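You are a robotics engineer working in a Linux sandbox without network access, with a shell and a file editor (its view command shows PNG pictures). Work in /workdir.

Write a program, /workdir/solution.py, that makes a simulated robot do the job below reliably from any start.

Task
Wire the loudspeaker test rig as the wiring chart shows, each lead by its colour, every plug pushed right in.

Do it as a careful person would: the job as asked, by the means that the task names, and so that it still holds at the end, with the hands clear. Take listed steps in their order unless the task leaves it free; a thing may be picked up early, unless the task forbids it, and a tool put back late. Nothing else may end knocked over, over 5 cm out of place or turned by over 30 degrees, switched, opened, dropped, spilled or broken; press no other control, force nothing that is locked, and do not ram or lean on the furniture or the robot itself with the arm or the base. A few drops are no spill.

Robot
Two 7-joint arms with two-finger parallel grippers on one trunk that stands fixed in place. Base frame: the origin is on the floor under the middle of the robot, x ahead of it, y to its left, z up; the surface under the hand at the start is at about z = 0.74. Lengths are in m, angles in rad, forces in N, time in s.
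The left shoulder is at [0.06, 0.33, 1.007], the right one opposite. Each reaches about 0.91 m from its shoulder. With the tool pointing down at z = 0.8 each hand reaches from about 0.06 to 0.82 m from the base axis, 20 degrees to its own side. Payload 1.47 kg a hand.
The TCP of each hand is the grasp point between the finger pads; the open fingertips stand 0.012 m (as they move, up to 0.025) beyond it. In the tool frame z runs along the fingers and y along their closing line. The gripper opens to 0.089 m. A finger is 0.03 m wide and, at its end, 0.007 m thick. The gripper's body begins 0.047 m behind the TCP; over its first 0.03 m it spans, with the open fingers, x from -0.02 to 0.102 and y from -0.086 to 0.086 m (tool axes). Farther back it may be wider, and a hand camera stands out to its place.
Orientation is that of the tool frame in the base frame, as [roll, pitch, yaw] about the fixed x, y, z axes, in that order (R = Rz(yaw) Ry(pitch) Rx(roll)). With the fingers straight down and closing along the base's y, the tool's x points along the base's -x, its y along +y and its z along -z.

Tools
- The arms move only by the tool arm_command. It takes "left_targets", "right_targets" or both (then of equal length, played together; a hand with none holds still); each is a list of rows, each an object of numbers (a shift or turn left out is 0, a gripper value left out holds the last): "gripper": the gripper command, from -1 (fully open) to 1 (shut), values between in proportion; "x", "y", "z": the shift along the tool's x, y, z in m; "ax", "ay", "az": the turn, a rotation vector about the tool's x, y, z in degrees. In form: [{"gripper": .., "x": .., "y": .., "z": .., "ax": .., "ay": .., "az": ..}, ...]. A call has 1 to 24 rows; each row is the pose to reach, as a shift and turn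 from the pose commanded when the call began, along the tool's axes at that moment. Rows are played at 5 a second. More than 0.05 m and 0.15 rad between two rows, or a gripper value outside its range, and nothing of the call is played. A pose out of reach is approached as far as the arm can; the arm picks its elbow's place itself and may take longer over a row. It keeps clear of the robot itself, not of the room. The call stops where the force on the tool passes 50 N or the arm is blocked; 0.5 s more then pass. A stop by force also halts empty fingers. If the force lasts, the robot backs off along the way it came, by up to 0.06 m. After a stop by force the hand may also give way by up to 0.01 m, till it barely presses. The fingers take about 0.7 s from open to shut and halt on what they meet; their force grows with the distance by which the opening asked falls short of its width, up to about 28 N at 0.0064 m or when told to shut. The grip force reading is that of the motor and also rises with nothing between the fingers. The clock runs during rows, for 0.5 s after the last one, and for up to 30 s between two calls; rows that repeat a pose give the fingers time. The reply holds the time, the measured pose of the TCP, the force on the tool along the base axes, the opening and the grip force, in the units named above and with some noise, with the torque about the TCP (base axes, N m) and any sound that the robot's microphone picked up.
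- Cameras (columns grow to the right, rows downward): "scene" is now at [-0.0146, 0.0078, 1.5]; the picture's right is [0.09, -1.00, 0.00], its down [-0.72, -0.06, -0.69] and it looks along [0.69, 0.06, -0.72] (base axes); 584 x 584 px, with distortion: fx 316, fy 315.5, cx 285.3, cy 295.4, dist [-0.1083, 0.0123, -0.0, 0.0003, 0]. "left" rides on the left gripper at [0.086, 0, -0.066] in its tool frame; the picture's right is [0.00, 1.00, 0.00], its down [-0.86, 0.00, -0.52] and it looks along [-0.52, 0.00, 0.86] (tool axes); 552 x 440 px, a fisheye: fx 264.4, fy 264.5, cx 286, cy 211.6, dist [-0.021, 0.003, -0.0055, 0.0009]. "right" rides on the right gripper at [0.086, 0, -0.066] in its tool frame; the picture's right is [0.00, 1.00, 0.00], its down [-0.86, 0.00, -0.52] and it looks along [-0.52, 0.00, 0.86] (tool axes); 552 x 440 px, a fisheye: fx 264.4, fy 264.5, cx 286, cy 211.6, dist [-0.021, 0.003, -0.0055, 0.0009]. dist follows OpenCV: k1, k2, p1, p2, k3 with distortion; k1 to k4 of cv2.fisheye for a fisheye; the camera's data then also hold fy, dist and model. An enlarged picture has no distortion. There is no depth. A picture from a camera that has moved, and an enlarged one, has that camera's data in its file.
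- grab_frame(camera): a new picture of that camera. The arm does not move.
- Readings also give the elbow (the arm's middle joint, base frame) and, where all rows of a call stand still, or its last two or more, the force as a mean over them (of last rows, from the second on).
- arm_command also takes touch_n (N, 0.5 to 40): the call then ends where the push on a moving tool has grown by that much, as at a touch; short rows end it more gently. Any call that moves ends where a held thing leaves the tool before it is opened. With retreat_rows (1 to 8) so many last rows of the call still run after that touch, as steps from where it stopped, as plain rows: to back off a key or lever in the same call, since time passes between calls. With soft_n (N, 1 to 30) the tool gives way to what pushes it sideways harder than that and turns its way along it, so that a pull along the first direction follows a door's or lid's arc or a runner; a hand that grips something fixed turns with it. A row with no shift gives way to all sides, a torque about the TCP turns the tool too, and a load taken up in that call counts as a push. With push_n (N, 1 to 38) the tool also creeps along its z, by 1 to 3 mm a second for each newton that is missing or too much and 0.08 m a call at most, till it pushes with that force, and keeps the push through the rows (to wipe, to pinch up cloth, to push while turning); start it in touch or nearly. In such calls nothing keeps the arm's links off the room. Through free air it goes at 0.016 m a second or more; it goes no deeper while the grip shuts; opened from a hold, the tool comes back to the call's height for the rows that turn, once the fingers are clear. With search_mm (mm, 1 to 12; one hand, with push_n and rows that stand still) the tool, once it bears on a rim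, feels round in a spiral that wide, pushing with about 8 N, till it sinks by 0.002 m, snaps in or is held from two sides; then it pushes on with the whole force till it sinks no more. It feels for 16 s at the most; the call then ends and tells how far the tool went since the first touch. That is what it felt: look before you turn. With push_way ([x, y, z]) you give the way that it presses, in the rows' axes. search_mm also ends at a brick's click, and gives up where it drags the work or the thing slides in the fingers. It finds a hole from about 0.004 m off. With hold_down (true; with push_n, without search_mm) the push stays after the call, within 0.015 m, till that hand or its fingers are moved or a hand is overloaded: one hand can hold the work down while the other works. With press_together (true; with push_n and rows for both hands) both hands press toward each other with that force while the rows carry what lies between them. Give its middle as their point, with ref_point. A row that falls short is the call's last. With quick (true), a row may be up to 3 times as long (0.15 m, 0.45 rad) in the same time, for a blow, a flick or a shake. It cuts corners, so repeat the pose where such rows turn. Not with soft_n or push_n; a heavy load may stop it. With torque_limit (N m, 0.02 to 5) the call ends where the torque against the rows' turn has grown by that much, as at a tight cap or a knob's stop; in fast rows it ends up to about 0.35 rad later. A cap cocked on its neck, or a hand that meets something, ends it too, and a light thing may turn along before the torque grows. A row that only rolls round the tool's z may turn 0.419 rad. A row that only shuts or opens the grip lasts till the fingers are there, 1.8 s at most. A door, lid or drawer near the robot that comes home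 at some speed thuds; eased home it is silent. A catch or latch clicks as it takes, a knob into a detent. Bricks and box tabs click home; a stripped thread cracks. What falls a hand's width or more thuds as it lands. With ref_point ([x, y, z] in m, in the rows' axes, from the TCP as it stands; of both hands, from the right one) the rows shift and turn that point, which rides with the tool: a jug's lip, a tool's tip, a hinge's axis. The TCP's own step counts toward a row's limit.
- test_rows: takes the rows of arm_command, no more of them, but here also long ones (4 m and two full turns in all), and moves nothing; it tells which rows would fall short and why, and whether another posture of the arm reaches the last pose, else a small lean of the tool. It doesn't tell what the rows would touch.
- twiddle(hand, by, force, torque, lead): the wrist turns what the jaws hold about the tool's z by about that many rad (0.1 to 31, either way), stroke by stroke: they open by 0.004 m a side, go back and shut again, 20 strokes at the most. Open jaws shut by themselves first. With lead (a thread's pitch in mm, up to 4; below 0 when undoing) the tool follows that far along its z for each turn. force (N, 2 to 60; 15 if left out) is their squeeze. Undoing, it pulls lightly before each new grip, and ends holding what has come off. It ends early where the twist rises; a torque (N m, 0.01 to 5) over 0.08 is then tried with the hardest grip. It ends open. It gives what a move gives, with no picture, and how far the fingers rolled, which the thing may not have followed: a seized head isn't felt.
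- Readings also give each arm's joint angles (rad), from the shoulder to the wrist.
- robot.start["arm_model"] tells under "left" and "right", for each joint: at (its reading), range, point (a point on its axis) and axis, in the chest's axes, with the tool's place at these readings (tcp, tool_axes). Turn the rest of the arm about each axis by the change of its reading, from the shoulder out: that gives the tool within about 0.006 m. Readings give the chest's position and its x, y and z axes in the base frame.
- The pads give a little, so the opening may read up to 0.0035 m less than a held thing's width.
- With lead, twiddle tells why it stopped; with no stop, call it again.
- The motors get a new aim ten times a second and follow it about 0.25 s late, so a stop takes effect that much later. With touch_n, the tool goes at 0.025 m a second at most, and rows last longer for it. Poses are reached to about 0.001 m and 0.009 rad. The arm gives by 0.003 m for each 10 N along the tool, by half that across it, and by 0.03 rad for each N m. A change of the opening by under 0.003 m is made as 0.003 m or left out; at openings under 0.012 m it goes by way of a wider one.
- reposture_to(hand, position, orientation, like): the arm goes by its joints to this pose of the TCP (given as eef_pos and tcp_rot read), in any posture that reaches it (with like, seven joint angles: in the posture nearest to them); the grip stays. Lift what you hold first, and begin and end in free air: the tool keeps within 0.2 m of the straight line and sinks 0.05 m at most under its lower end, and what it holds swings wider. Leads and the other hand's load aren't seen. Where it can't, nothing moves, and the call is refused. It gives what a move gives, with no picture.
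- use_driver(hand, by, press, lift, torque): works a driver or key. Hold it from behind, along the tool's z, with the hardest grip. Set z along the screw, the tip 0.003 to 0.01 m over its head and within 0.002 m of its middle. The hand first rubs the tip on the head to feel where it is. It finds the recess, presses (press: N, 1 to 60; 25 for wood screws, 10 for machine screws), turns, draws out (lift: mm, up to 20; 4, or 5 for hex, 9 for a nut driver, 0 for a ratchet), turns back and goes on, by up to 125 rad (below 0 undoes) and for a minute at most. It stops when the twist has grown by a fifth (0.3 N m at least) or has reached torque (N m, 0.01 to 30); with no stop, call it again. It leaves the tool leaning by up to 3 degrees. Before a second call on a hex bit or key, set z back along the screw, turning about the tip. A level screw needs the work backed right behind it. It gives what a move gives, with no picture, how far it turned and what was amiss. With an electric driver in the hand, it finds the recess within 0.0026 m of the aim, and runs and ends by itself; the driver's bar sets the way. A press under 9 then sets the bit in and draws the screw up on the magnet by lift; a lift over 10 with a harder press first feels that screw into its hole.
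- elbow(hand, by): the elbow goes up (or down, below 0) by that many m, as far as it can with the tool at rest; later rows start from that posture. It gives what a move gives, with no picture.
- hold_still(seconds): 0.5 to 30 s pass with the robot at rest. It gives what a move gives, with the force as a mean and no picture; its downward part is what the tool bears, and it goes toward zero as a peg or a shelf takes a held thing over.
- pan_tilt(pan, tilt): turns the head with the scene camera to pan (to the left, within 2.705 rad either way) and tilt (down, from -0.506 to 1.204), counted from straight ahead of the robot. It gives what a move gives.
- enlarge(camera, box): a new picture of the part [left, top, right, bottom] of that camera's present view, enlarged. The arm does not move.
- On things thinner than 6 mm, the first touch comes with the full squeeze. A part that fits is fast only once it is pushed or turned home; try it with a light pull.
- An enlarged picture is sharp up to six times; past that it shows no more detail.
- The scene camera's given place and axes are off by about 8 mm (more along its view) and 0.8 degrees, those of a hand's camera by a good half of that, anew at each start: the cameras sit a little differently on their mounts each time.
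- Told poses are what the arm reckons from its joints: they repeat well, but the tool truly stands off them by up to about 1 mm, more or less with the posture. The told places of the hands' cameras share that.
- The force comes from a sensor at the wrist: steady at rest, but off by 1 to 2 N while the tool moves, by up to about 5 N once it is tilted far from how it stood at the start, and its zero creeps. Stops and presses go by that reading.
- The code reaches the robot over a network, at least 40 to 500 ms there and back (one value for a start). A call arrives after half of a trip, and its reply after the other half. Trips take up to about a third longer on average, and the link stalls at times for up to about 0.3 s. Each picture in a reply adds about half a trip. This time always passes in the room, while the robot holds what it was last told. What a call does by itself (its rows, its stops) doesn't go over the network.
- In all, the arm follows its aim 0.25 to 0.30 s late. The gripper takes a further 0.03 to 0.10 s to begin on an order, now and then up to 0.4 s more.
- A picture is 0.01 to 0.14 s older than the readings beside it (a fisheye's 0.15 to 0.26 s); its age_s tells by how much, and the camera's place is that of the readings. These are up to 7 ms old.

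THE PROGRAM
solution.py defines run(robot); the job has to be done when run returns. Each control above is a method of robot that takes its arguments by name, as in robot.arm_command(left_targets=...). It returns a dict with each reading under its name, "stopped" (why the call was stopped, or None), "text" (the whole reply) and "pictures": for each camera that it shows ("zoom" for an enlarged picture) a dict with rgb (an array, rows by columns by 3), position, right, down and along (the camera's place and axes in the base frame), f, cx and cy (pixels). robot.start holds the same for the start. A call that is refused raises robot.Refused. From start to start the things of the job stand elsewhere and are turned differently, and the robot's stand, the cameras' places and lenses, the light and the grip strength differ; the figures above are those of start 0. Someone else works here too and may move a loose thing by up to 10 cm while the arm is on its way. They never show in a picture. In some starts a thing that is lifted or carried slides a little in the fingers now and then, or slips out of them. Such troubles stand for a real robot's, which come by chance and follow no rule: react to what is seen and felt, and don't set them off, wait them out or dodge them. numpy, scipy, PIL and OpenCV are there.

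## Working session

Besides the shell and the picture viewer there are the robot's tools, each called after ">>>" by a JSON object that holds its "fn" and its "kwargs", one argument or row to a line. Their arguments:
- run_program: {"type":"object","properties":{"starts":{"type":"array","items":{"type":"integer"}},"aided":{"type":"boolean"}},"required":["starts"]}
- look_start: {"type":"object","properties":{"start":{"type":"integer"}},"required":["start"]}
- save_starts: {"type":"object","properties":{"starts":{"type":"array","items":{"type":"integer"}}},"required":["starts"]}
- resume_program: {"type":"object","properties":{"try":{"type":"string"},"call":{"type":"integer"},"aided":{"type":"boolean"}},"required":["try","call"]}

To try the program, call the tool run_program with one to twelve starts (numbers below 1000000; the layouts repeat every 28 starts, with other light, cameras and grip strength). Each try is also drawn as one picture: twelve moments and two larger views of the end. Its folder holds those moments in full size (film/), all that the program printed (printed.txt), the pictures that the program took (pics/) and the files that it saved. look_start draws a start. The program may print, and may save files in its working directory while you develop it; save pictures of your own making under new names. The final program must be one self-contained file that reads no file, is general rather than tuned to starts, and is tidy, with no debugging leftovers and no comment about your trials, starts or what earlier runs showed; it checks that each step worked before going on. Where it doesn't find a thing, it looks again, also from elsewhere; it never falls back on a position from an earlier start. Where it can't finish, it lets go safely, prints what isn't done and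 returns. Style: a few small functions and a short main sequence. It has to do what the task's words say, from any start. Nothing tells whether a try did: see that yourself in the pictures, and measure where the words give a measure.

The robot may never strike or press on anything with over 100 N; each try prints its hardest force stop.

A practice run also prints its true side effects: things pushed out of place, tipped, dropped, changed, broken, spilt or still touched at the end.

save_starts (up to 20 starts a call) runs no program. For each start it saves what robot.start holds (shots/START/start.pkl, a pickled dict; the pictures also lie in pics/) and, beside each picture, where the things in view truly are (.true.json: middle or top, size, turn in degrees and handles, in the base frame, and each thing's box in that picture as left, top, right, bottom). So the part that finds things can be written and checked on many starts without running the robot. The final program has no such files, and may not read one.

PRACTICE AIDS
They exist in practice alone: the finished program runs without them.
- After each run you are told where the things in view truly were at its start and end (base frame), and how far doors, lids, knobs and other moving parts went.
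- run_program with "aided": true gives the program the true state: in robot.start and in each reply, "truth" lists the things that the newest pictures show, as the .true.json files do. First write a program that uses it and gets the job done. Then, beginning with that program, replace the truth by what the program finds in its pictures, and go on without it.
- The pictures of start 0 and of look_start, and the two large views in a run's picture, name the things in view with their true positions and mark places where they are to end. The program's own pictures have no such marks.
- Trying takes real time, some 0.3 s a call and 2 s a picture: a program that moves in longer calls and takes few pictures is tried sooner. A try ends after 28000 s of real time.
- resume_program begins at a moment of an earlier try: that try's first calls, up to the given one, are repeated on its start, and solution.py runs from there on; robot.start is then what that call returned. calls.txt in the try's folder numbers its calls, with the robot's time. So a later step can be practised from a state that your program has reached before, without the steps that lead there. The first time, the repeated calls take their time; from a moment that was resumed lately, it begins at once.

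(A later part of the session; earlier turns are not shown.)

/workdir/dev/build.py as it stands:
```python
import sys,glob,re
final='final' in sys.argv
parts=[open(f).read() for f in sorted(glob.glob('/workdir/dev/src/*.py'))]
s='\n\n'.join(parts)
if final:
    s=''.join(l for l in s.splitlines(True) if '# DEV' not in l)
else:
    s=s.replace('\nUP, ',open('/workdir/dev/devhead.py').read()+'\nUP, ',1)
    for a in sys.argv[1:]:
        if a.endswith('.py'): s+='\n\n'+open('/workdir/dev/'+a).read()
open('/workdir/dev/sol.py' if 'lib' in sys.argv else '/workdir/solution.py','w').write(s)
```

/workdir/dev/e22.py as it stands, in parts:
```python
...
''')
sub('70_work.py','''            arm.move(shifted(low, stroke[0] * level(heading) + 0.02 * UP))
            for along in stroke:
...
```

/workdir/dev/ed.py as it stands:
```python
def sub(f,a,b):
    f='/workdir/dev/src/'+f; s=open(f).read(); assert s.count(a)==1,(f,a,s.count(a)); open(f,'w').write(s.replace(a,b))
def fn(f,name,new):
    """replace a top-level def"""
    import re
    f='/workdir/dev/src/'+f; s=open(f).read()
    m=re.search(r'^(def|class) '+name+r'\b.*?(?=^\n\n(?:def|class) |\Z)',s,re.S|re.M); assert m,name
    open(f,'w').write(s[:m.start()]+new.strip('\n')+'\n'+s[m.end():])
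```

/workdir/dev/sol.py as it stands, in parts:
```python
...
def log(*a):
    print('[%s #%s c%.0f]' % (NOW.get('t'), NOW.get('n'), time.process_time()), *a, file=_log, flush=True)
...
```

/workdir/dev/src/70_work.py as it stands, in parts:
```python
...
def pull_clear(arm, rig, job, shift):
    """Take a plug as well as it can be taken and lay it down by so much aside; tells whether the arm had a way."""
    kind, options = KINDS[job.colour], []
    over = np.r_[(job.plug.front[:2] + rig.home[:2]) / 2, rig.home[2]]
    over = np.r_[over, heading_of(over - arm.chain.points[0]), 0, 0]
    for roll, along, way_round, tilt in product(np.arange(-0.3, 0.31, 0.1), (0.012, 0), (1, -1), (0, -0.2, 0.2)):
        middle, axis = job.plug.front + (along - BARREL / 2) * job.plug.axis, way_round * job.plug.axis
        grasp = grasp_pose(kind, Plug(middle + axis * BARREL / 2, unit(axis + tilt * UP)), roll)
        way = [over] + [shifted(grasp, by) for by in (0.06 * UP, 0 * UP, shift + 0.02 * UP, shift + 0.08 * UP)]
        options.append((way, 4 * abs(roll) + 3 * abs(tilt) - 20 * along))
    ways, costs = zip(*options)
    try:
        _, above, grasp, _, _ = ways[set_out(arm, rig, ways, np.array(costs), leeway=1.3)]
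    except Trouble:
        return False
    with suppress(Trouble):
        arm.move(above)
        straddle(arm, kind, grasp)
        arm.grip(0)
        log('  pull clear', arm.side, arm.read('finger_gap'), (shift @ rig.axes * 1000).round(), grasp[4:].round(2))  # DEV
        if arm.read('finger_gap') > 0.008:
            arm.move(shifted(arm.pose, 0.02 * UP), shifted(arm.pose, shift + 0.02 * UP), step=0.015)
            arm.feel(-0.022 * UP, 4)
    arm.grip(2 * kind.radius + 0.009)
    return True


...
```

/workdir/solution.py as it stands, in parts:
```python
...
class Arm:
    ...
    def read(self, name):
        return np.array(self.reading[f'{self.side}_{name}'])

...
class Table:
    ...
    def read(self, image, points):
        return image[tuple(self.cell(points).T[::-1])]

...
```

>>> {"fn": "run_program", "kwargs": {
  "starts": [364,252,338,357,358,359],
  "aided": true
}}

```text
start 364: the program ran to its end; ended at 1198 s after 746 calls; force stops 0; side effects: none; picture: runs/088_start364/film.png
truly, at the start (base frame, m): green lead middle [0.629, -0.167, 0.743]; green plug middle [0.494, -0.029, 0.746], turned -138.0 degrees; green plug middle [0.765, -0.304, 0.746], turned 47.0 degrees; white lead middle [0.643, -0.131, 0.743]; white plug middle [0.509, 0.008, 0.746], turned -139.0 degrees; white plug middle [0.778, -0.27, 0.746], turned 46.0 degrees; red lead middle [0.666, -0.108, 0.743]; red plug middle [0.524, 0.035, 0.747], turned -138.0 degrees; red plug middle [0.808, -0.25, 0.747], turned 47.0 degrees; yellow lead middle [0.67, -0.07, 0.743]; yellow plug middle [0.534, 0.067, 0.746], turned 57.0 degrees; yellow plug middle [0.807, -0.206, 0.746], turned 50.0 degrees; blue lead middle [0.758, -0.092, 0.743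]; blue plug middle [0.609, 0.043, 0.747], turned -135.0 degrees; blue plug middle [0.908, -0.226, 0.747], turned 50.0 degrees; purple lead middle [0.687, 0.034, 0.743]
truly, at the end (base frame, m): green lead middle [0.446, -0.188, 0.851]; green plug middle [0.387, -0.08, 0.798], turned -93.0 degrees; green plug middle [0.526, -0.22, 0.798], turned -79.0 degrees; white lead middle [0.411, -0.117, 0.822]; white plug middle [0.363, -0.056, 0.798], turned -77.0 degrees; white plug middle [0.432, -0.126, 0.798], turned -73.0 degrees; red lead middle [0.621, -0.373, 0.859]; red plug middle [0.599, -0.292, 0.79], turned 61.0 degrees; red plug middle [0.693, -0.386, 0.79], turned -62.0 degrees; yellow lead middle [0.548, -0.256, 0.869]; yellow plug middle [0.457, -0.15, 0.798], turned -96.0 degrees; yellow plug middle [0.645, -0.338, 0.798], turned 128.0 degrees; blue lead middle [0.653, -0.341, 0.837]; blue plug middle [0.575, -0.268, 0.79], turned -105.0 degrees; blue plug middle [0.669, -0.362, 0.79], turned -140.0 degrees; purple lead middle [0.539, -0.249, 0.869]
All plugs are in.

start 252: the program ran to its end; ended at 995 s after 672 calls; force stops 0; side effects: none; picture: runs/088_start252/film.png
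truly, at the start (base frame, m): green lead middle [0.629, -0.167, 0.743]; green plug middle [0.494, -0.029, 0.746], turned -138.0 degrees; green plug middle [0.765, -0.304, 0.746], turned 47.0 degrees; white lead middle [0.643, -0.131, 0.743]; white plug middle [0.509, 0.008, 0.746], turned -139.0 degrees; white plug middle [0.778, -0.27, 0.746], turned 46.0 degrees; red lead middle [0.666, -0.108, 0.743]; red plug middle [0.524, 0.035, 0.747], turned -138.0 degrees; red plug middle [0.808, -0.25, 0.747], turned 47.0 degrees; yellow lead middle [0.67, -0.07, 0.743]; yellow plug middle [0.534, 0.067, 0.746], turned 57.0 degrees; yellow plug middle [0.807, -0.206, 0.746], turned 50.0 degrees; blue lead middle [0.758, -0.092, 0.743]; blue plug middle [0.609, 0.043, 0.747], turned -135.0 degrees; blue plug middle [0.908, -0.226, 0.747], turned 50.0 degrees; purple lead middle [0.687, 0.034, 0.743]
truly, at the end (base frame, m): green lead middle [0.437, -0.189, 0.858]; green plug middle [0.387, -0.08, 0.798], turned -91.0 degrees; green plug middle [0.526, -0.22, 0.798], turned -89.0 degrees; white lead middle [0.436, -0.096, 0.822]; white plug middle [0.363, -0.056, 0.798], turned -72.0 degrees; white plug middle [0.433, -0.126, 0.798], turned -95.0 degrees; red lead middle [0.62, -0.375, 0.857]; red plug middle [0.599, -0.292, 0.79], turned 43.0 degrees; red plug middle [0.693, -0.386, 0.79], turned -51.0 degrees; yellow lead middle [0.545, -0.259, 0.868]; yellow plug middle [0.457, -0.15, 0.798], turned -100.0 degrees; yellow plug middle [0.645, -0.338, 0.798], turned 123.0 degrees; blue lead middle [0.654, -0.343, 0.841]; blue plug middle [0.575, -0.268, 0.79], turned -106.0 degrees; blue plug middle [0.669, -0.362, 0.79], turned -162.0 degrees; purple lead middle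 [0.539, -0.251, 0.866]
All plugs are in.

start 338: the program ran to its end; ended at 855 s after 677 calls; force stops 0; side effects: none; picture: runs/088_start338/film.png
truly, at the start (base frame, m): green lead middle [0.568, 0.123, 0.743]; green plug middle [0.376, 0.116, 0.746], turned -91.0 degrees; green plug middle [0.761, 0.131, 0.746], turned 94.0 degrees; white lead middle [0.501, 0.141, 0.743]; white plug middle [0.308, 0.134, 0.746], turned -91.0 degrees; white plug middle [0.693, 0.149, 0.746], turned 94.0 degrees; red lead middle [0.558, 0.189, 0.743]; red plug middle [0.357, 0.191, 0.747], turned -94.0 degrees; red plug middle [0.759, 0.187, 0.747], turned 92.0 degrees; yellow lead middle [0.523, 0.225, 0.743]; yellow plug middle [0.33, 0.225, 0.746], turned 102.0 degrees; yellow plug middle [0.716, 0.225, 0.746], turned 96.0 degrees; blue lead middle [0.561, 0.26, 0.743]; blue plug middle [0.36, 0.26, 0.747], turned -93.0 degrees; blue plug middle [0.762, 0.262, 0.747], turned 93.0 degrees; purple lead middle [0.517, 0.299, 0.743]
truly, at the end (base frame, m): green lead middle [0.428, -0.025, 0.868]; green plug middle [0.33, 0.017, 0.798], turned -109.0 degrees; green plug middle [0.528, 0.017, 0.798], turned 78.0 degrees; white lead middle [0.337, 0.011, 0.836]; white plug middle [0.296, 0.017, 0.798], turned -119.0 degrees; white plug middle [0.395, 0.017, 0.798], turned -3.0 degrees; red lead middle [0.696, -0.024, 0.88]; red plug middle [0.63, 0.017, 0.79], turned -91.0 degrees; red plug middle [0.763, 0.017, 0.79], turned 75.0 degrees; yellow lead middle [0.565, 0.0, 0.861]; yellow plug middle [0.429, 0.017, 0.798], turned -104.0 degrees; yellow plug middle [0.695, 0.017, 0.798], turned 112.0 degrees; blue lead middle [0.673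, -0.012, 0.89]; blue plug middle [0.596, 0.017, 0.79], turned -91.0 degrees; blue plug middle [0.729, 0.017, 0.79], turned 117.0 degrees; purple lead middle [0.491, -0.009, 0.891]
All plugs are in.

start 357: the program ran to its end; ended at 954 s after 680 calls; force stops 0; side effects: none; picture: runs/088_start357/film.png
truly, at the start (base frame, m): green lead middle [0.487, 0.072, 0.743]; green plug middle [0.294, 0.083, 0.746], turned -96.0 degrees; green plug middle [0.679, 0.063, 0.746], turned 89.0 degrees; white lead middle [0.52, 0.111, 0.743]; white plug middle [0.327, 0.113, 0.746], turned -93.0 degrees; white plug middle [0.713, 0.11, 0.746], turned 92.0 degrees; red lead middle [0.556, 0.143, 0.743]; red plug middle [0.355, 0.144, 0.747], turned -93.0 degrees; red plug middle [0.757, 0.143, 0.747], turned 92.0 degrees; yellow lead middle [0.523, 0.175, 0.743]; yellow plug middle [0.33, 0.175, 0.746], turned 102.0 degrees; blue lead middle [0.578, 0.207, 0.743]; blue plug middle [0.377, 0.209, 0.747], turned -94.0 degrees; blue plug middle [0.779, 0.206, 0.747], turned 92.0 degrees; purple lead middle [0.524, 0.251, 0.743]; purple plug middle [0.331, 0.249, 0.746], turned 103.0 degrees
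truly, at the end (base frame, m): green lead middle [0.42, -0.068, 0.876]; green plug middle [0.33, -0.033, 0.798], turned 170.0 degrees; green plug middle [0.528, -0.033, 0.798], turned 93.0 degrees; white lead middle [0.354, -0.077, 0.878]; white plug middle [0.296, -0.033, 0.798], turned -122.0 degrees; white plug middle [0.395, -0.033, 0.798], turned 122.0 degrees; red lead middle [0.692, -0.075, 0.88]; red plug middle [0.63, -0.033, 0.79], turned -95.0 degrees; red plug middle [0.763, -0.033, 0.79], turned 42.0 degrees; yellow lead middle [0.563, -0.054, 0.864]; yellow plug middle [0.429, -0.033, 0.798], turned -104.0 degrees; yellow plug middle [0.695, -0.033, 0.798], turned 111.0 degrees; blue lead middle [0.674, -0.062, 0.89]; blue plug middle [0.596, -0.033, 0.79], turned -92.0 degrees; blue plug middle [0.729, -0.033, 0.79], turned 116.0 degrees; purple lead middle [0.56, -0.043, 0.865]
All plugs are in.

start 358: the program ran to its end; ended at 941 s after 696 calls; force stops 0; side effects: none; picture: runs/088_start358/film.png
truly, at the start (base frame, m): green lead middle [0.562, 0.065, 0.743]; green plug middle [0.373, 0.036, 0.748], turned -74.0 degrees; green plug middle [0.755, 0.064, 0.746], turned 87.0 degrees; white lead middle [0.46, 0.092, 0.743]; white plug middle [0.268, 0.085, 0.746], turned -87.0 degrees; white plug middle [0.653, 0.099, 0.746], turned 94.0 degrees; red lead middle [0.58, 0.151, 0.743]; red plug middle [0.378, 0.148, 0.747], turned -92.0 degrees; red plug middle [0.78, 0.154, 0.747], turned 93.0 degrees; yellow lead middle [0.489, 0.174, 0.743]; yellow plug middle [0.296, 0.174, 0.746], turned 103.0 degrees; yellow plug middle [0.682, 0.174, 0.746], turned 97.0 degrees; blue lead middle [0.547, 0.205, 0.743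]; blue plug middle [0.346, 0.205, 0.747], turned -94.0 degrees; blue plug middle [0.748, 0.205, 0.747], turned 93.0 degrees; purple lead middle [0.52, 0.235, 0.743]
truly, at the end (base frame, m): green lead middle [0.455, -0.038, 0.843]; green plug middle [0.33, -0.033, 0.798], turned 177.0 degrees; green plug middle [0.528, -0.033, 0.798], turned 80.0 degrees; white lead middle [0.358, -0.086, 0.863]; white plug middle [0.296, -0.033, 0.798], turned -125.0 degrees; white plug middle [0.395, -0.033, 0.798], turned 84.0 degrees; red lead middle [0.685, -0.08, 0.872]; red plug middle [0.63, -0.033, 0.79], turned -147.0 degrees; red plug middle [0.763, -0.033, 0.79], turned 123.0 degrees; yellow lead middle [0.565, -0.048, 0.862]; yellow plug middle [0.429, -0.033, 0.798], turned -104.0 degrees; yellow plug middle [0.695, -0.033, 0.798], turned 129.0 degrees; blue lead middle [0.677, -0.057, 0.891]; blue plug middle [0.596, -0.033, 0.79], turned -93.0 degrees; blue plug middle [0.729, -0.033, 0.79], turned 139.0 degrees; purple lead middle [0.555, -0.035, 0.847]
All plugs are in.

start 359: the program ran to its end; ended at 918 s after 649 calls; force stops 0; side effects: none; picture: runs/088_start359/film.png
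truly, at the start (base frame, m): green lead middle [0.529, 0.151, 0.746]; green plug middle [0.34, 0.186, 0.746], turned -97.0 degrees; green plug middle [0.721, 0.144, 0.746], turned 92.0 degrees; white lead middle [0.618, 0.148, 0.744]; white plug middle [0.43, 0.159, 0.746], turned 70.0 degrees; white plug middle [0.807, 0.178, 0.746], turned -84.0 degrees; red lead middle [0.597, 0.248, 0.743]; red plug middle [0.396, 0.235, 0.747], turned -89.0 degrees; red plug middle [0.797, 0.261, 0.747], turned 96.0 degrees; yellow lead middle [0.523, 0.275, 0.743]; yellow plug middle [0.33, 0.275, 0.746], turned 102.0 degrees; yellow plug middle [0.716, 0.275, 0.746], turned 96.0 degrees; blue lead middle [0.547, 0.305, 0.743]; blue plug middle [0.346, 0.305, 0.747], turned -94.0 degrees; blue plug middle [0.748, 0.305, 0.747], turned 93.0 degrees; purple lead middle [0.523, 0.335, 0.743]
truly, at the end (base frame, m): green lead middle [0.426, 0.025, 0.866]; green plug middle [0.33, 0.067, 0.798], turned -167.0 degrees; green plug middle [0.528, 0.067, 0.798], turned 115.0 degrees; white lead middle [0.351, 0.023, 0.877]; white plug middle [0.296, 0.067, 0.798], turned -115.0 degrees; white plug middle [0.395, 0.067, 0.798], turned 112.0 degrees; red lead middle [0.698, 0.027, 0.882]; red plug middle [0.63, 0.067, 0.79], turned -93.0 degrees; red plug middle [0.763, 0.067, 0.79], turned 76.0 degrees; yellow lead middle [0.565, 0.047, 0.863]; yellow plug middle [0.429, 0.067, 0.798], turned -103.0 degrees; yellow plug middle [0.695, 0.067, 0.798], turned 137.0 degrees; blue lead middle [0.681, 0.039, 0.886]; blue plug middle [0.596, 0.067, 0.79], turned -92.0 degrees; blue plug middle [0.729, 0.067, 0.79], turned 116.0 degrees; purple lead middle [0.553, 0.063, 0.847]
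All plugs are in.
```

```bash
cd /workdir/runs; for r in 088_*; do echo $r; grep -h 'TROUBLE\|NOTE\|raked' $r/log.txt | cut -c1-100;  grep -h 'standing' $r/log.txt | awk '{printf "%s ", $6}'; echo; grep -h 'shoulder' $r/log.txt | awk '{printf "%s%s ", substr($5,1,1),$7}'; echo;  grep -h ' enter ' $r/log.txt | awk '{printf "%s/%s ", $6,$8}'; echo; grep -h '  aim ' $r/log.txt | awk '{printf "%s ", $5}'; echo; done; cat 088_start364/printed.txt | tail -5; ls 088_start364 | grep -v pkl
```

```text
088_start252
[332.0 #200 c59] NOTE sweep
[427.7 #259 c70] NOTE sweep
-0.2 0.2 -0.8 1.2 2.4 1.6 -0.8 -0.8 0.0 0.4 0.6 -0.8 
F-1.0 T-0.4 T-1.3 F1.6 F1.4 F0.3 T-1.3 F-2.3 T-1.5 T-0.7 F-1.4 T-1.8 
1.6/12.8 -0.3/7.6 1.0/7.1 2.5/12.8 4.1/29.2 1.5/27.5 0.7/7.5 0.9/12.7 3.3/17.8 2.4/16.4 0.9/13.3 0.9/7.0 
0.83 0.74 0.81 0.65 0.67 0.84 0.82 0.8 0.83 0.83 0.9 0.75 0.83 0.84 
088_start338
-1.0 -1.0 -1.2 -0.8 -0.4 -0.8 -0.6 -0.4 -0.8 -0.6 -0.8 -0.4 
T-0.8 T-0.8 F-0.8 T-0.8 T-0.7 T-0.9 F-0.6 T-0.9 T-0.6 T-0.6 F-0.9 F-0.8 
6.2/12.7 3.6/10.6 2.8/14.6 2.5/8.7 5.3/19.5 4.2/18.2 2.7/12.7 3.5/10.9 3.3/20.5 4.7/19.3 3.5/13.9 2.8/13.3 
0.74 0.85 0.82 0.74 0.87 0.86 0.84 0.85 0.91 0.86 0.88 0.84 
088_start357
-0.4 0.0 0.2 -0.6 -0.6 0.2 0.4 -0.4 0.4 0.4 0.4 -0.4 
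F-0.7 T-0.6 T-0.6 T-0.6 T-0.7 T-0.9 F-0.5 T-0.9 F-0.6 T-1.0 T-0.7 F-0.5 
2.8/13.2 2.6/9.7 2.8/8.6 1.9/8.1 5.6/11.4 1.7/18.4 3.2/13.7 1.7/9.4 4.2/30.3 1.5/20.8 2.4/8.3 2.5/12.8 
0.81 0.82 0.82 0.77 0.92 0.85 0.81 0.84 0.92 0.86 0.81 0.85 
088_start358
-1.4 -1.2 -1.0 -0.8 1.0 0.2 -1.2 0.0 -0.6 -0.8 0.2 0.6 
T-0.8 T-0.3 T-0.3 F-0.9 T0.0 T0.2 T-0.3 T-0.2 T-0.9 F-0.7 T-0.2 T-0.4 
1.7/9.4 0.7/7.8 2.3/8.2 2.9/14.0 3.4/18.3 1.4/16.4 1.1/7.1 -1.0/6.3 0.5/15.5 -0.0/27.2 0.1/8.9 0.4/7.1 
0.81 0.76 0.84 0.83 0.86 0.89 0.79 0.82 0.87 0.85 0.81 0.83 
088_start359
-0.4 -0.6 0.2 -0.6 -0.6 -0.6 0.4 -0.4 -0.4 -0.8 -0.2 -0.8 
T1.6 T-0.4 T2.3 T5.6 T1.5 T0.0 T0.5 T-0.8 F2.0 F2.2 T0.6 T1.5 
2.6/8.3 5.6/12.1 3.3/19.3 0.5/15.7 2.3/12.2 2.5/9.3 3.9/9.4 3.9/11.4 4.9/29.1 4.8/29.5 4.1/12.7 1.8/10.3 
0.84 0.73 0.91 0.8 0.82 0.77 0.82 0.7 0.9 0.86 0.82 0.88 
088_start364
[625.0 #369 c85] NOTE sweep
[637.2 #377 c86] NOTE sweep
[647.7 #382 c87] NOTE sweep
[658.7 #388 c88] NOTE sweep
[670.4 #395 c89] NOTE sweep
[681.5 #401 c90] NOTE sweep
[693.0 #406 c91] NOTE a cord lies over socket 4 0.012
[705.3 #411 c91] TROUBLE a cord lies over socket 4
[746.2 #435 c99] NOTE sweep
[798.2 #472 c100]   raked 18.8 [ 3.3  5.9 -0.9] None
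0.4 -0.2 -0.2 0.6 0.2 -0.4 3.6 0.0 -0.4 -0.6 1.6 0.2 -0.6 
T-0.6 T-1.6 F-0.5 T3.7 T-0.6 T-1.9 F1.6 T-0.2 T-0.7 T4.7 T0.1 T2.4 F-0.3 
1.7/7.0 2.7/9.0 2.6/13.9 0.6/5.6 0.3/15.9 2.4/16.6 -0.7/8.1 -1.2/6.8 -0.7/16.0 -0.3/14.8 1.1/8.8 -0.7/10.4 
0.85 0.78 0.82 0.81 0.84 0.77 0.83 0.71 0.72 0.7 0.73 0.72 0.69 0.83 0.86 0.83 0.86 0.77 0.83 0.82 
All plugs are in.
calls.txt
film
film.png
log.txt
pics
printed.txt
solution.py
```

```bash
cd /workdir/dev; python3 build.py final; cd ..; sed -n '/^def aim(/,$p' solution.py
```

```text
def aim(arm, rig, job, hold, heading):
    """Look at the held plug over its socket; gives how it is held, and the socket's place if that is seen clear."""
    kind, place = KINDS[job.colour], rig.sockets[job.socket]
    hover = [0.003, -0.5 * arm.mount_error[0], kind.pin + 0.022]  # so that neither fingers nor pin hide the socket
    arm.move(shifted(seat_pose(hold, place, heading), turn(heading * UP) @ hover), step=0.02)
    picture = arm.look([arm.at(hold.front - 0.04 * hold.axis), place], 16)
    score, seen = fit_held(arm, picture, job.colour, hold)
    ring = find_socket(picture, place, 0.0035, 0.006, 0.0002)
    if score < 0.55 or not holding(arm, kind):
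        raise Trouble(f'the {job.colour} plug has slipped in the fingers')
    return seen, None if crossed(picture, rig, job.socket, arm.at(seen.front)) else ring


def aim_clear(arm, rig, job, hold, heading):
    """Aim; while a cord lies over the socket, try one way after the other to get it off, and aim again."""
    seen, place = aim(arm, rig, job, hold, heading)
    for way in CLEARINGS:
        if place is None:
            low = seat_pose(seen, rig.sockets[job.socket] + (KINDS[job.colour].pin + 0.0018) * UP, heading)[:3]
            for point in low + np.array(way) / 1000 @ turn(heading * UP).T:
                arm.feel(point - arm.pose[:3], 4)
            arm.shift(0.02 * UP)
            seen, place = aim(arm, rig, job, hold, heading)
    if place is None and job.socket not in rig.obscured:
        rig.obscured.append(job.socket)
        raise Trouble(f'a cord lies over socket {job.socket + 1}')
    return seen, rig.sockets[job.socket] if place is None else place


def approach(arm, kind, hold, place, heading):
    """Lead the pin to the hole along the line of sight, on which its place is least sure; gives the force at rest."""
    tip = hold.front + (kind.pin - 0.6 * kind.pin_radius) * hold.axis
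    pose = pose_with(tip, place, heading, np.arccos(hold.axis[2]))
    sight = tool_axes(pose) @ unit(tip - CAMERA_AT)
    arm.move(shifted(pose, -0.009 * sight), step=0.01)
    rest = arm.read('force')
    for along in np.arange(-0.004, 0.0061, 0.002):
        arm.nudge(place + along * sight - arm.at(tip))
        if np.linalg.norm(arm.read('force') - rest) > 1.2:
            break
    return rest


def press(arm, rest, lowest, most):
    """Push down in steps, giving way sideways, and ease off; gives the height and the force that were reached."""
    asked = arm.pose[:3]
    for _ in range(20):
        force = arm.read('force') - rest
        if arm.pose[2] < lowest or force[2] > most:
            break
        step = force * [0.0005, 0.0005, 0] - np.clip((most - force[2]) / 4000, 0.003, 0.005) * UP
        asked = asked + step
        if arm.nudge(step):
            asked = arm.pose[:3]
            break
    height = arm.pose[2]
    arm.nudge(0.9 * (arm.pose[:3] - asked))
    for _ in range(3):
        if np.linalg.norm(arm.read('force') - rest) > 7:
            arm.nudge(0.0003 * (arm.read('force') - rest))
    return height, force[2]


def insert(arm, rig, job, hold, heading):
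    """Push the held plug into its socket as far as it goes easily and let go; gives the place of its front."""
    kind = KINDS[job.colour]
    for _ in range(3):
        seen, place = aim_clear(arm, rig, job, hold, heading)
        rest = approach(arm, kind, seen, place, heading)
        seated, touched = seat_pose(seen, place, heading)[2], arm.pose[2]
        reached, _ = press(arm, rest, seated + 0.002, 11)
        proud = reached - seated
        if not holding(arm, kind) or kind.pin - proud + touched - reached > 0.0065:
            arm.grip(CLEAR_GAP)
            return place + max(proud, 0) * UP
        arm.shift(0.015 * UP, step=0.005)
    raise Trouble(f'the {job.colour} plug did not enter its socket')


def push_home(arm, rig, job, front, heading, most):
    """Take a standing plug by its relief and push firmly on the barrel's end; gives how proud it then stands."""
    kind = KINDS[job.colour]
    hold = nominal_hold(kind)
    hold = Plug(hold.front + (BARREL - 0.003) * hold.axis - [0, 0, 0.0065], hold.axis)
    for lift in np.arange(0.003, kind.pin + 0.005, 0.006):
        pose = seat_pose(hold, front + lift * UP, heading)
        arm.move(pose, gap=CLEAR_GAP, step=0.015)
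        if np.linalg.norm((arm.pose - pose)[:3]) > 0.001:
            arm.move(pose)
        rest = arm.read('force')
        arm.grip(0)
        if arm.read('finger_gap') < 0.0095:
            break
        arm.grip(CLEAR_GAP)
    seated, gap = seat_pose(hold, np.r_[front[:2], rig.origin[2]], heading)[2], arm.read('finger_gap')
    reached, force = press(arm, rest, seated - 0.007, most) if gap > 0.0045 else (seated, 0)
    arm.grip(CLEAR_GAP)
    return reached - seated if force > 20 else None


def rake(arm, kind, place, heading):
    """Run the fingertips over the lid on both sides of a plug, to push out a cord that is caught under it."""
    seat, ahead = seat_pose(nominal_hold(kind), place, heading), level(heading)
    arm.move(shifted(seat, 0.008 * UP - 0.018 * ahead), gap=2 * kind.radius + 0.005, step=0.015)
    arm.feel(-0.011 * UP, 5)
    arm.feel(0.04 * ahead, 30)


def make_fast(arm, rig, job, front, way):
    """Push a plug home until it snaps in at once or both feels and looks right in; notes the outcome in the rig."""
    place, heading, seen = np.r_[front[:2], rig.origin[2]], way.seat[3], 0
    rig.filled[job.socket] = False
    for tries, (most, margin) in enumerate([(32, 0.001), (34, 0.001), (38, 0.002), (38, 0.002)]):
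        if seen > 0.0007:
            rake(arm, KINDS[job.colour], place, heading)
        felt = push_home(arm, rig, job, front, heading, most)
        arm.move(way.away, step=0.02)
        picture = arm.look([place, place + 0.05 * UP], 16)
        if felt is None and find_socket(picture, place, 0.002, 0.0075, 0.0002) is not None:  # the socket is empty
            del rig.filled[job.socket]
            return
        seen = standing(picture, job.colour, place)
        at_once = arm.snapped and not tries and seen < 0.0025
        if felt is not None and (at_once or seen < 0.001 and felt + seen < margin):
            rig.filled[job.socket] = True
            return
        front = place + (max(seen, 0) - 0.002) * UP


def plug_in(arm, rig, job):
    """Take the job's plug to its socket and push it home."""
    kind, job = KINDS[job.colour], job._replace(plug=locate(arm, rig, job))
    ways, costs = wiring_ways(rig, job)
    try:
        way = ways[set_out(arm, rig, [way[2:] for way in ways], costs, reluctance=3, leeway=1.7)]
    except Trouble as trouble:
        raise Hemmed(str(trouble))
    try:
        hold = pick(arm, job)
        arm.move(way.lifted, way.towed, way.halfway, way.gate, step=0.03)
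        front = insert(arm, rig, job, hold, way.seat[3])
    except Trouble as trouble:
        put_back(arm, kind, way)
        raise
    make_fast(arm, rig, job, front, way)
    arm.move(way.risen, way.end)
    if not rig.filled.get(job.socket):
        raise Trouble(f'the {job.colour} plug is not right in its socket')


def wire(arm, rig, wiring):
    """Plug in one plug after the other, until all are in or too much has gone wrong."""
    failed, troubles = [], 0
    while len(rig.filled) < len(SOCKET_U) and troubles < 12:
        empty, jobs = {colour: sorted(set(pair) - set(rig.filled)) for colour, pair in wiring.items()}, []
        try:
            table = look_round(arm, rig, {colour: sockets for colour, sockets in empty.items() if sockets})
            offers = [offer for colour in table.plugs
                      for offer in possible_jobs(arm, rig, table, colour, empty[colour], failed)]
            begun = [(cost, job) for cost, job in offers if len(empty[job.colour]) == 1
                     and sum(other.colour == job.colour for other in failed) < 3]
            costs, jobs = zip(*sorted(begun or offers, key=lambda offer: offer[0]))
            jobs = [job := choose(arm, rig, jobs, costs)]
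            plug_in(arm, rig, job)
        except Trouble as trouble:
            failed, troubles = failed + list(jobs[:1]), troubles + 1
            if isinstance(trouble, Hemmed):
                make_room(arm, rig, table, jobs)
        go_home(arm, rig)


def run(robot):
    left, right, done = Arm(robot, 'left'), Arm(robot, 'right'), {}
    try:
        rig = find_rig(robot)
        arm, idle = (right, left) if rig.heading < -0.4 else (left, right)
        done = rig.filled
        park(idle, rig)
        go_home(arm, rig)
        calibrate(arm, rig)
        wiring = read_chart(arm, rig)
        wire(arm, rig, wiring)
    except Trouble as trouble:
        print(f'Stopped: {trouble}.')
    missing = [str(socket + 1) for socket in range(len(SOCKET_U)) if not done.get(socket)]
    print(f'Not done: no plug is right in at socket {", ".join(missing)}.' if missing else 'All plugs are in.')
```

```bash
cd /workdir/dev; python3 - <<'E'
from ed import *
sub('70_work.py',"""    except Trouble as trouble:
        log('NOTE', trouble, arm.read('finger_gap'))  # DEV
""","""    except Trouble:
        log('NOTE', repr(__import__('sys').exception()), arm.read('finger_gap'))  # DEV
""")
E
python3 build.py final; cp src/* old/v32/; cd ..; cp solution.py dev/old/final_v32.py; awk 'length>120' solution.py; grep -n 'DEV\|NOW\|dump\|[^.]log(\|open(\|truth' solution.py; grep -n '#' solution.py | grep -v -- '-----' | cut -c1-150; python3 -c "import solution"; rm -rf __pycache__; md5sum solution.py
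```

```text
18:# The rig, in its own frame: u along the row of sockets from the first one,
19:# v toward the chart, w up from the lids.
28:# The plugs: metal pin, coloured barrel, black strain relief.
30:STIFF_END, LEASH = 0.09, 0.32  # a lead drags like a stiff end with a string on it
31:ARCH = 0.1  # a lead's second plug is lifted by so much more, so that the cord stands up clear of the sockets
33:Plug = namedtuple('Plug', 'front axis')  # the middle of the barrel's front, and the way the pin points
41:# The hand, in the tool frame.
45:LEAN = np.radians(13)  # of the fingers over a plug's cord, so that the hand clears the lids with the plug upright
236:        self.snapped = False  # whether the plug last taken was heard to snap in
340:        self.filled = {}  # for each socket with a plug, whether that is right in
341:        self.mistaken = []  # colours and places of what only seemed to be a plug
342:        self.obscured = []  # sockets that were left for later because a cord lay over them
730:    if held:  # only sharp edges count, not the soft ones of the fingers' shadows
797:Mate = namedtuple('Mate', 'place socket')  # where a first plug drags the lead's other one to, and where that belongs
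830:    if job.facing:  # the hand has to cross the row of plugs
840:    if job.mate and not job.facing:  # the cord falls to that side of the hand on which the other plug lies
985:        else:  # a lead whose ends change sides loops down over the sockets beside it
1018:# Ways for a held plug's pin to get a cord off a socket, in millimetres along the hand's heading, across it and up:
1019:# strokes just clear of the lid, and lifts that let the plug's own cord swing aside.
1043:        if least < height < 0.0035:  # it rests there
1130:    hover = [0.003, -0.5 * arm.mount_error[0], kind.pin + 0.022]  # so that neither fingers nor pin hide the socket
1245:        if felt is None and find_socket(picture, place, 0.002, 0.0075, 0.0002) is not None:  # the socket is empty
cf0347c1f1b1a713b18d383d16a7303f  solution.py
```

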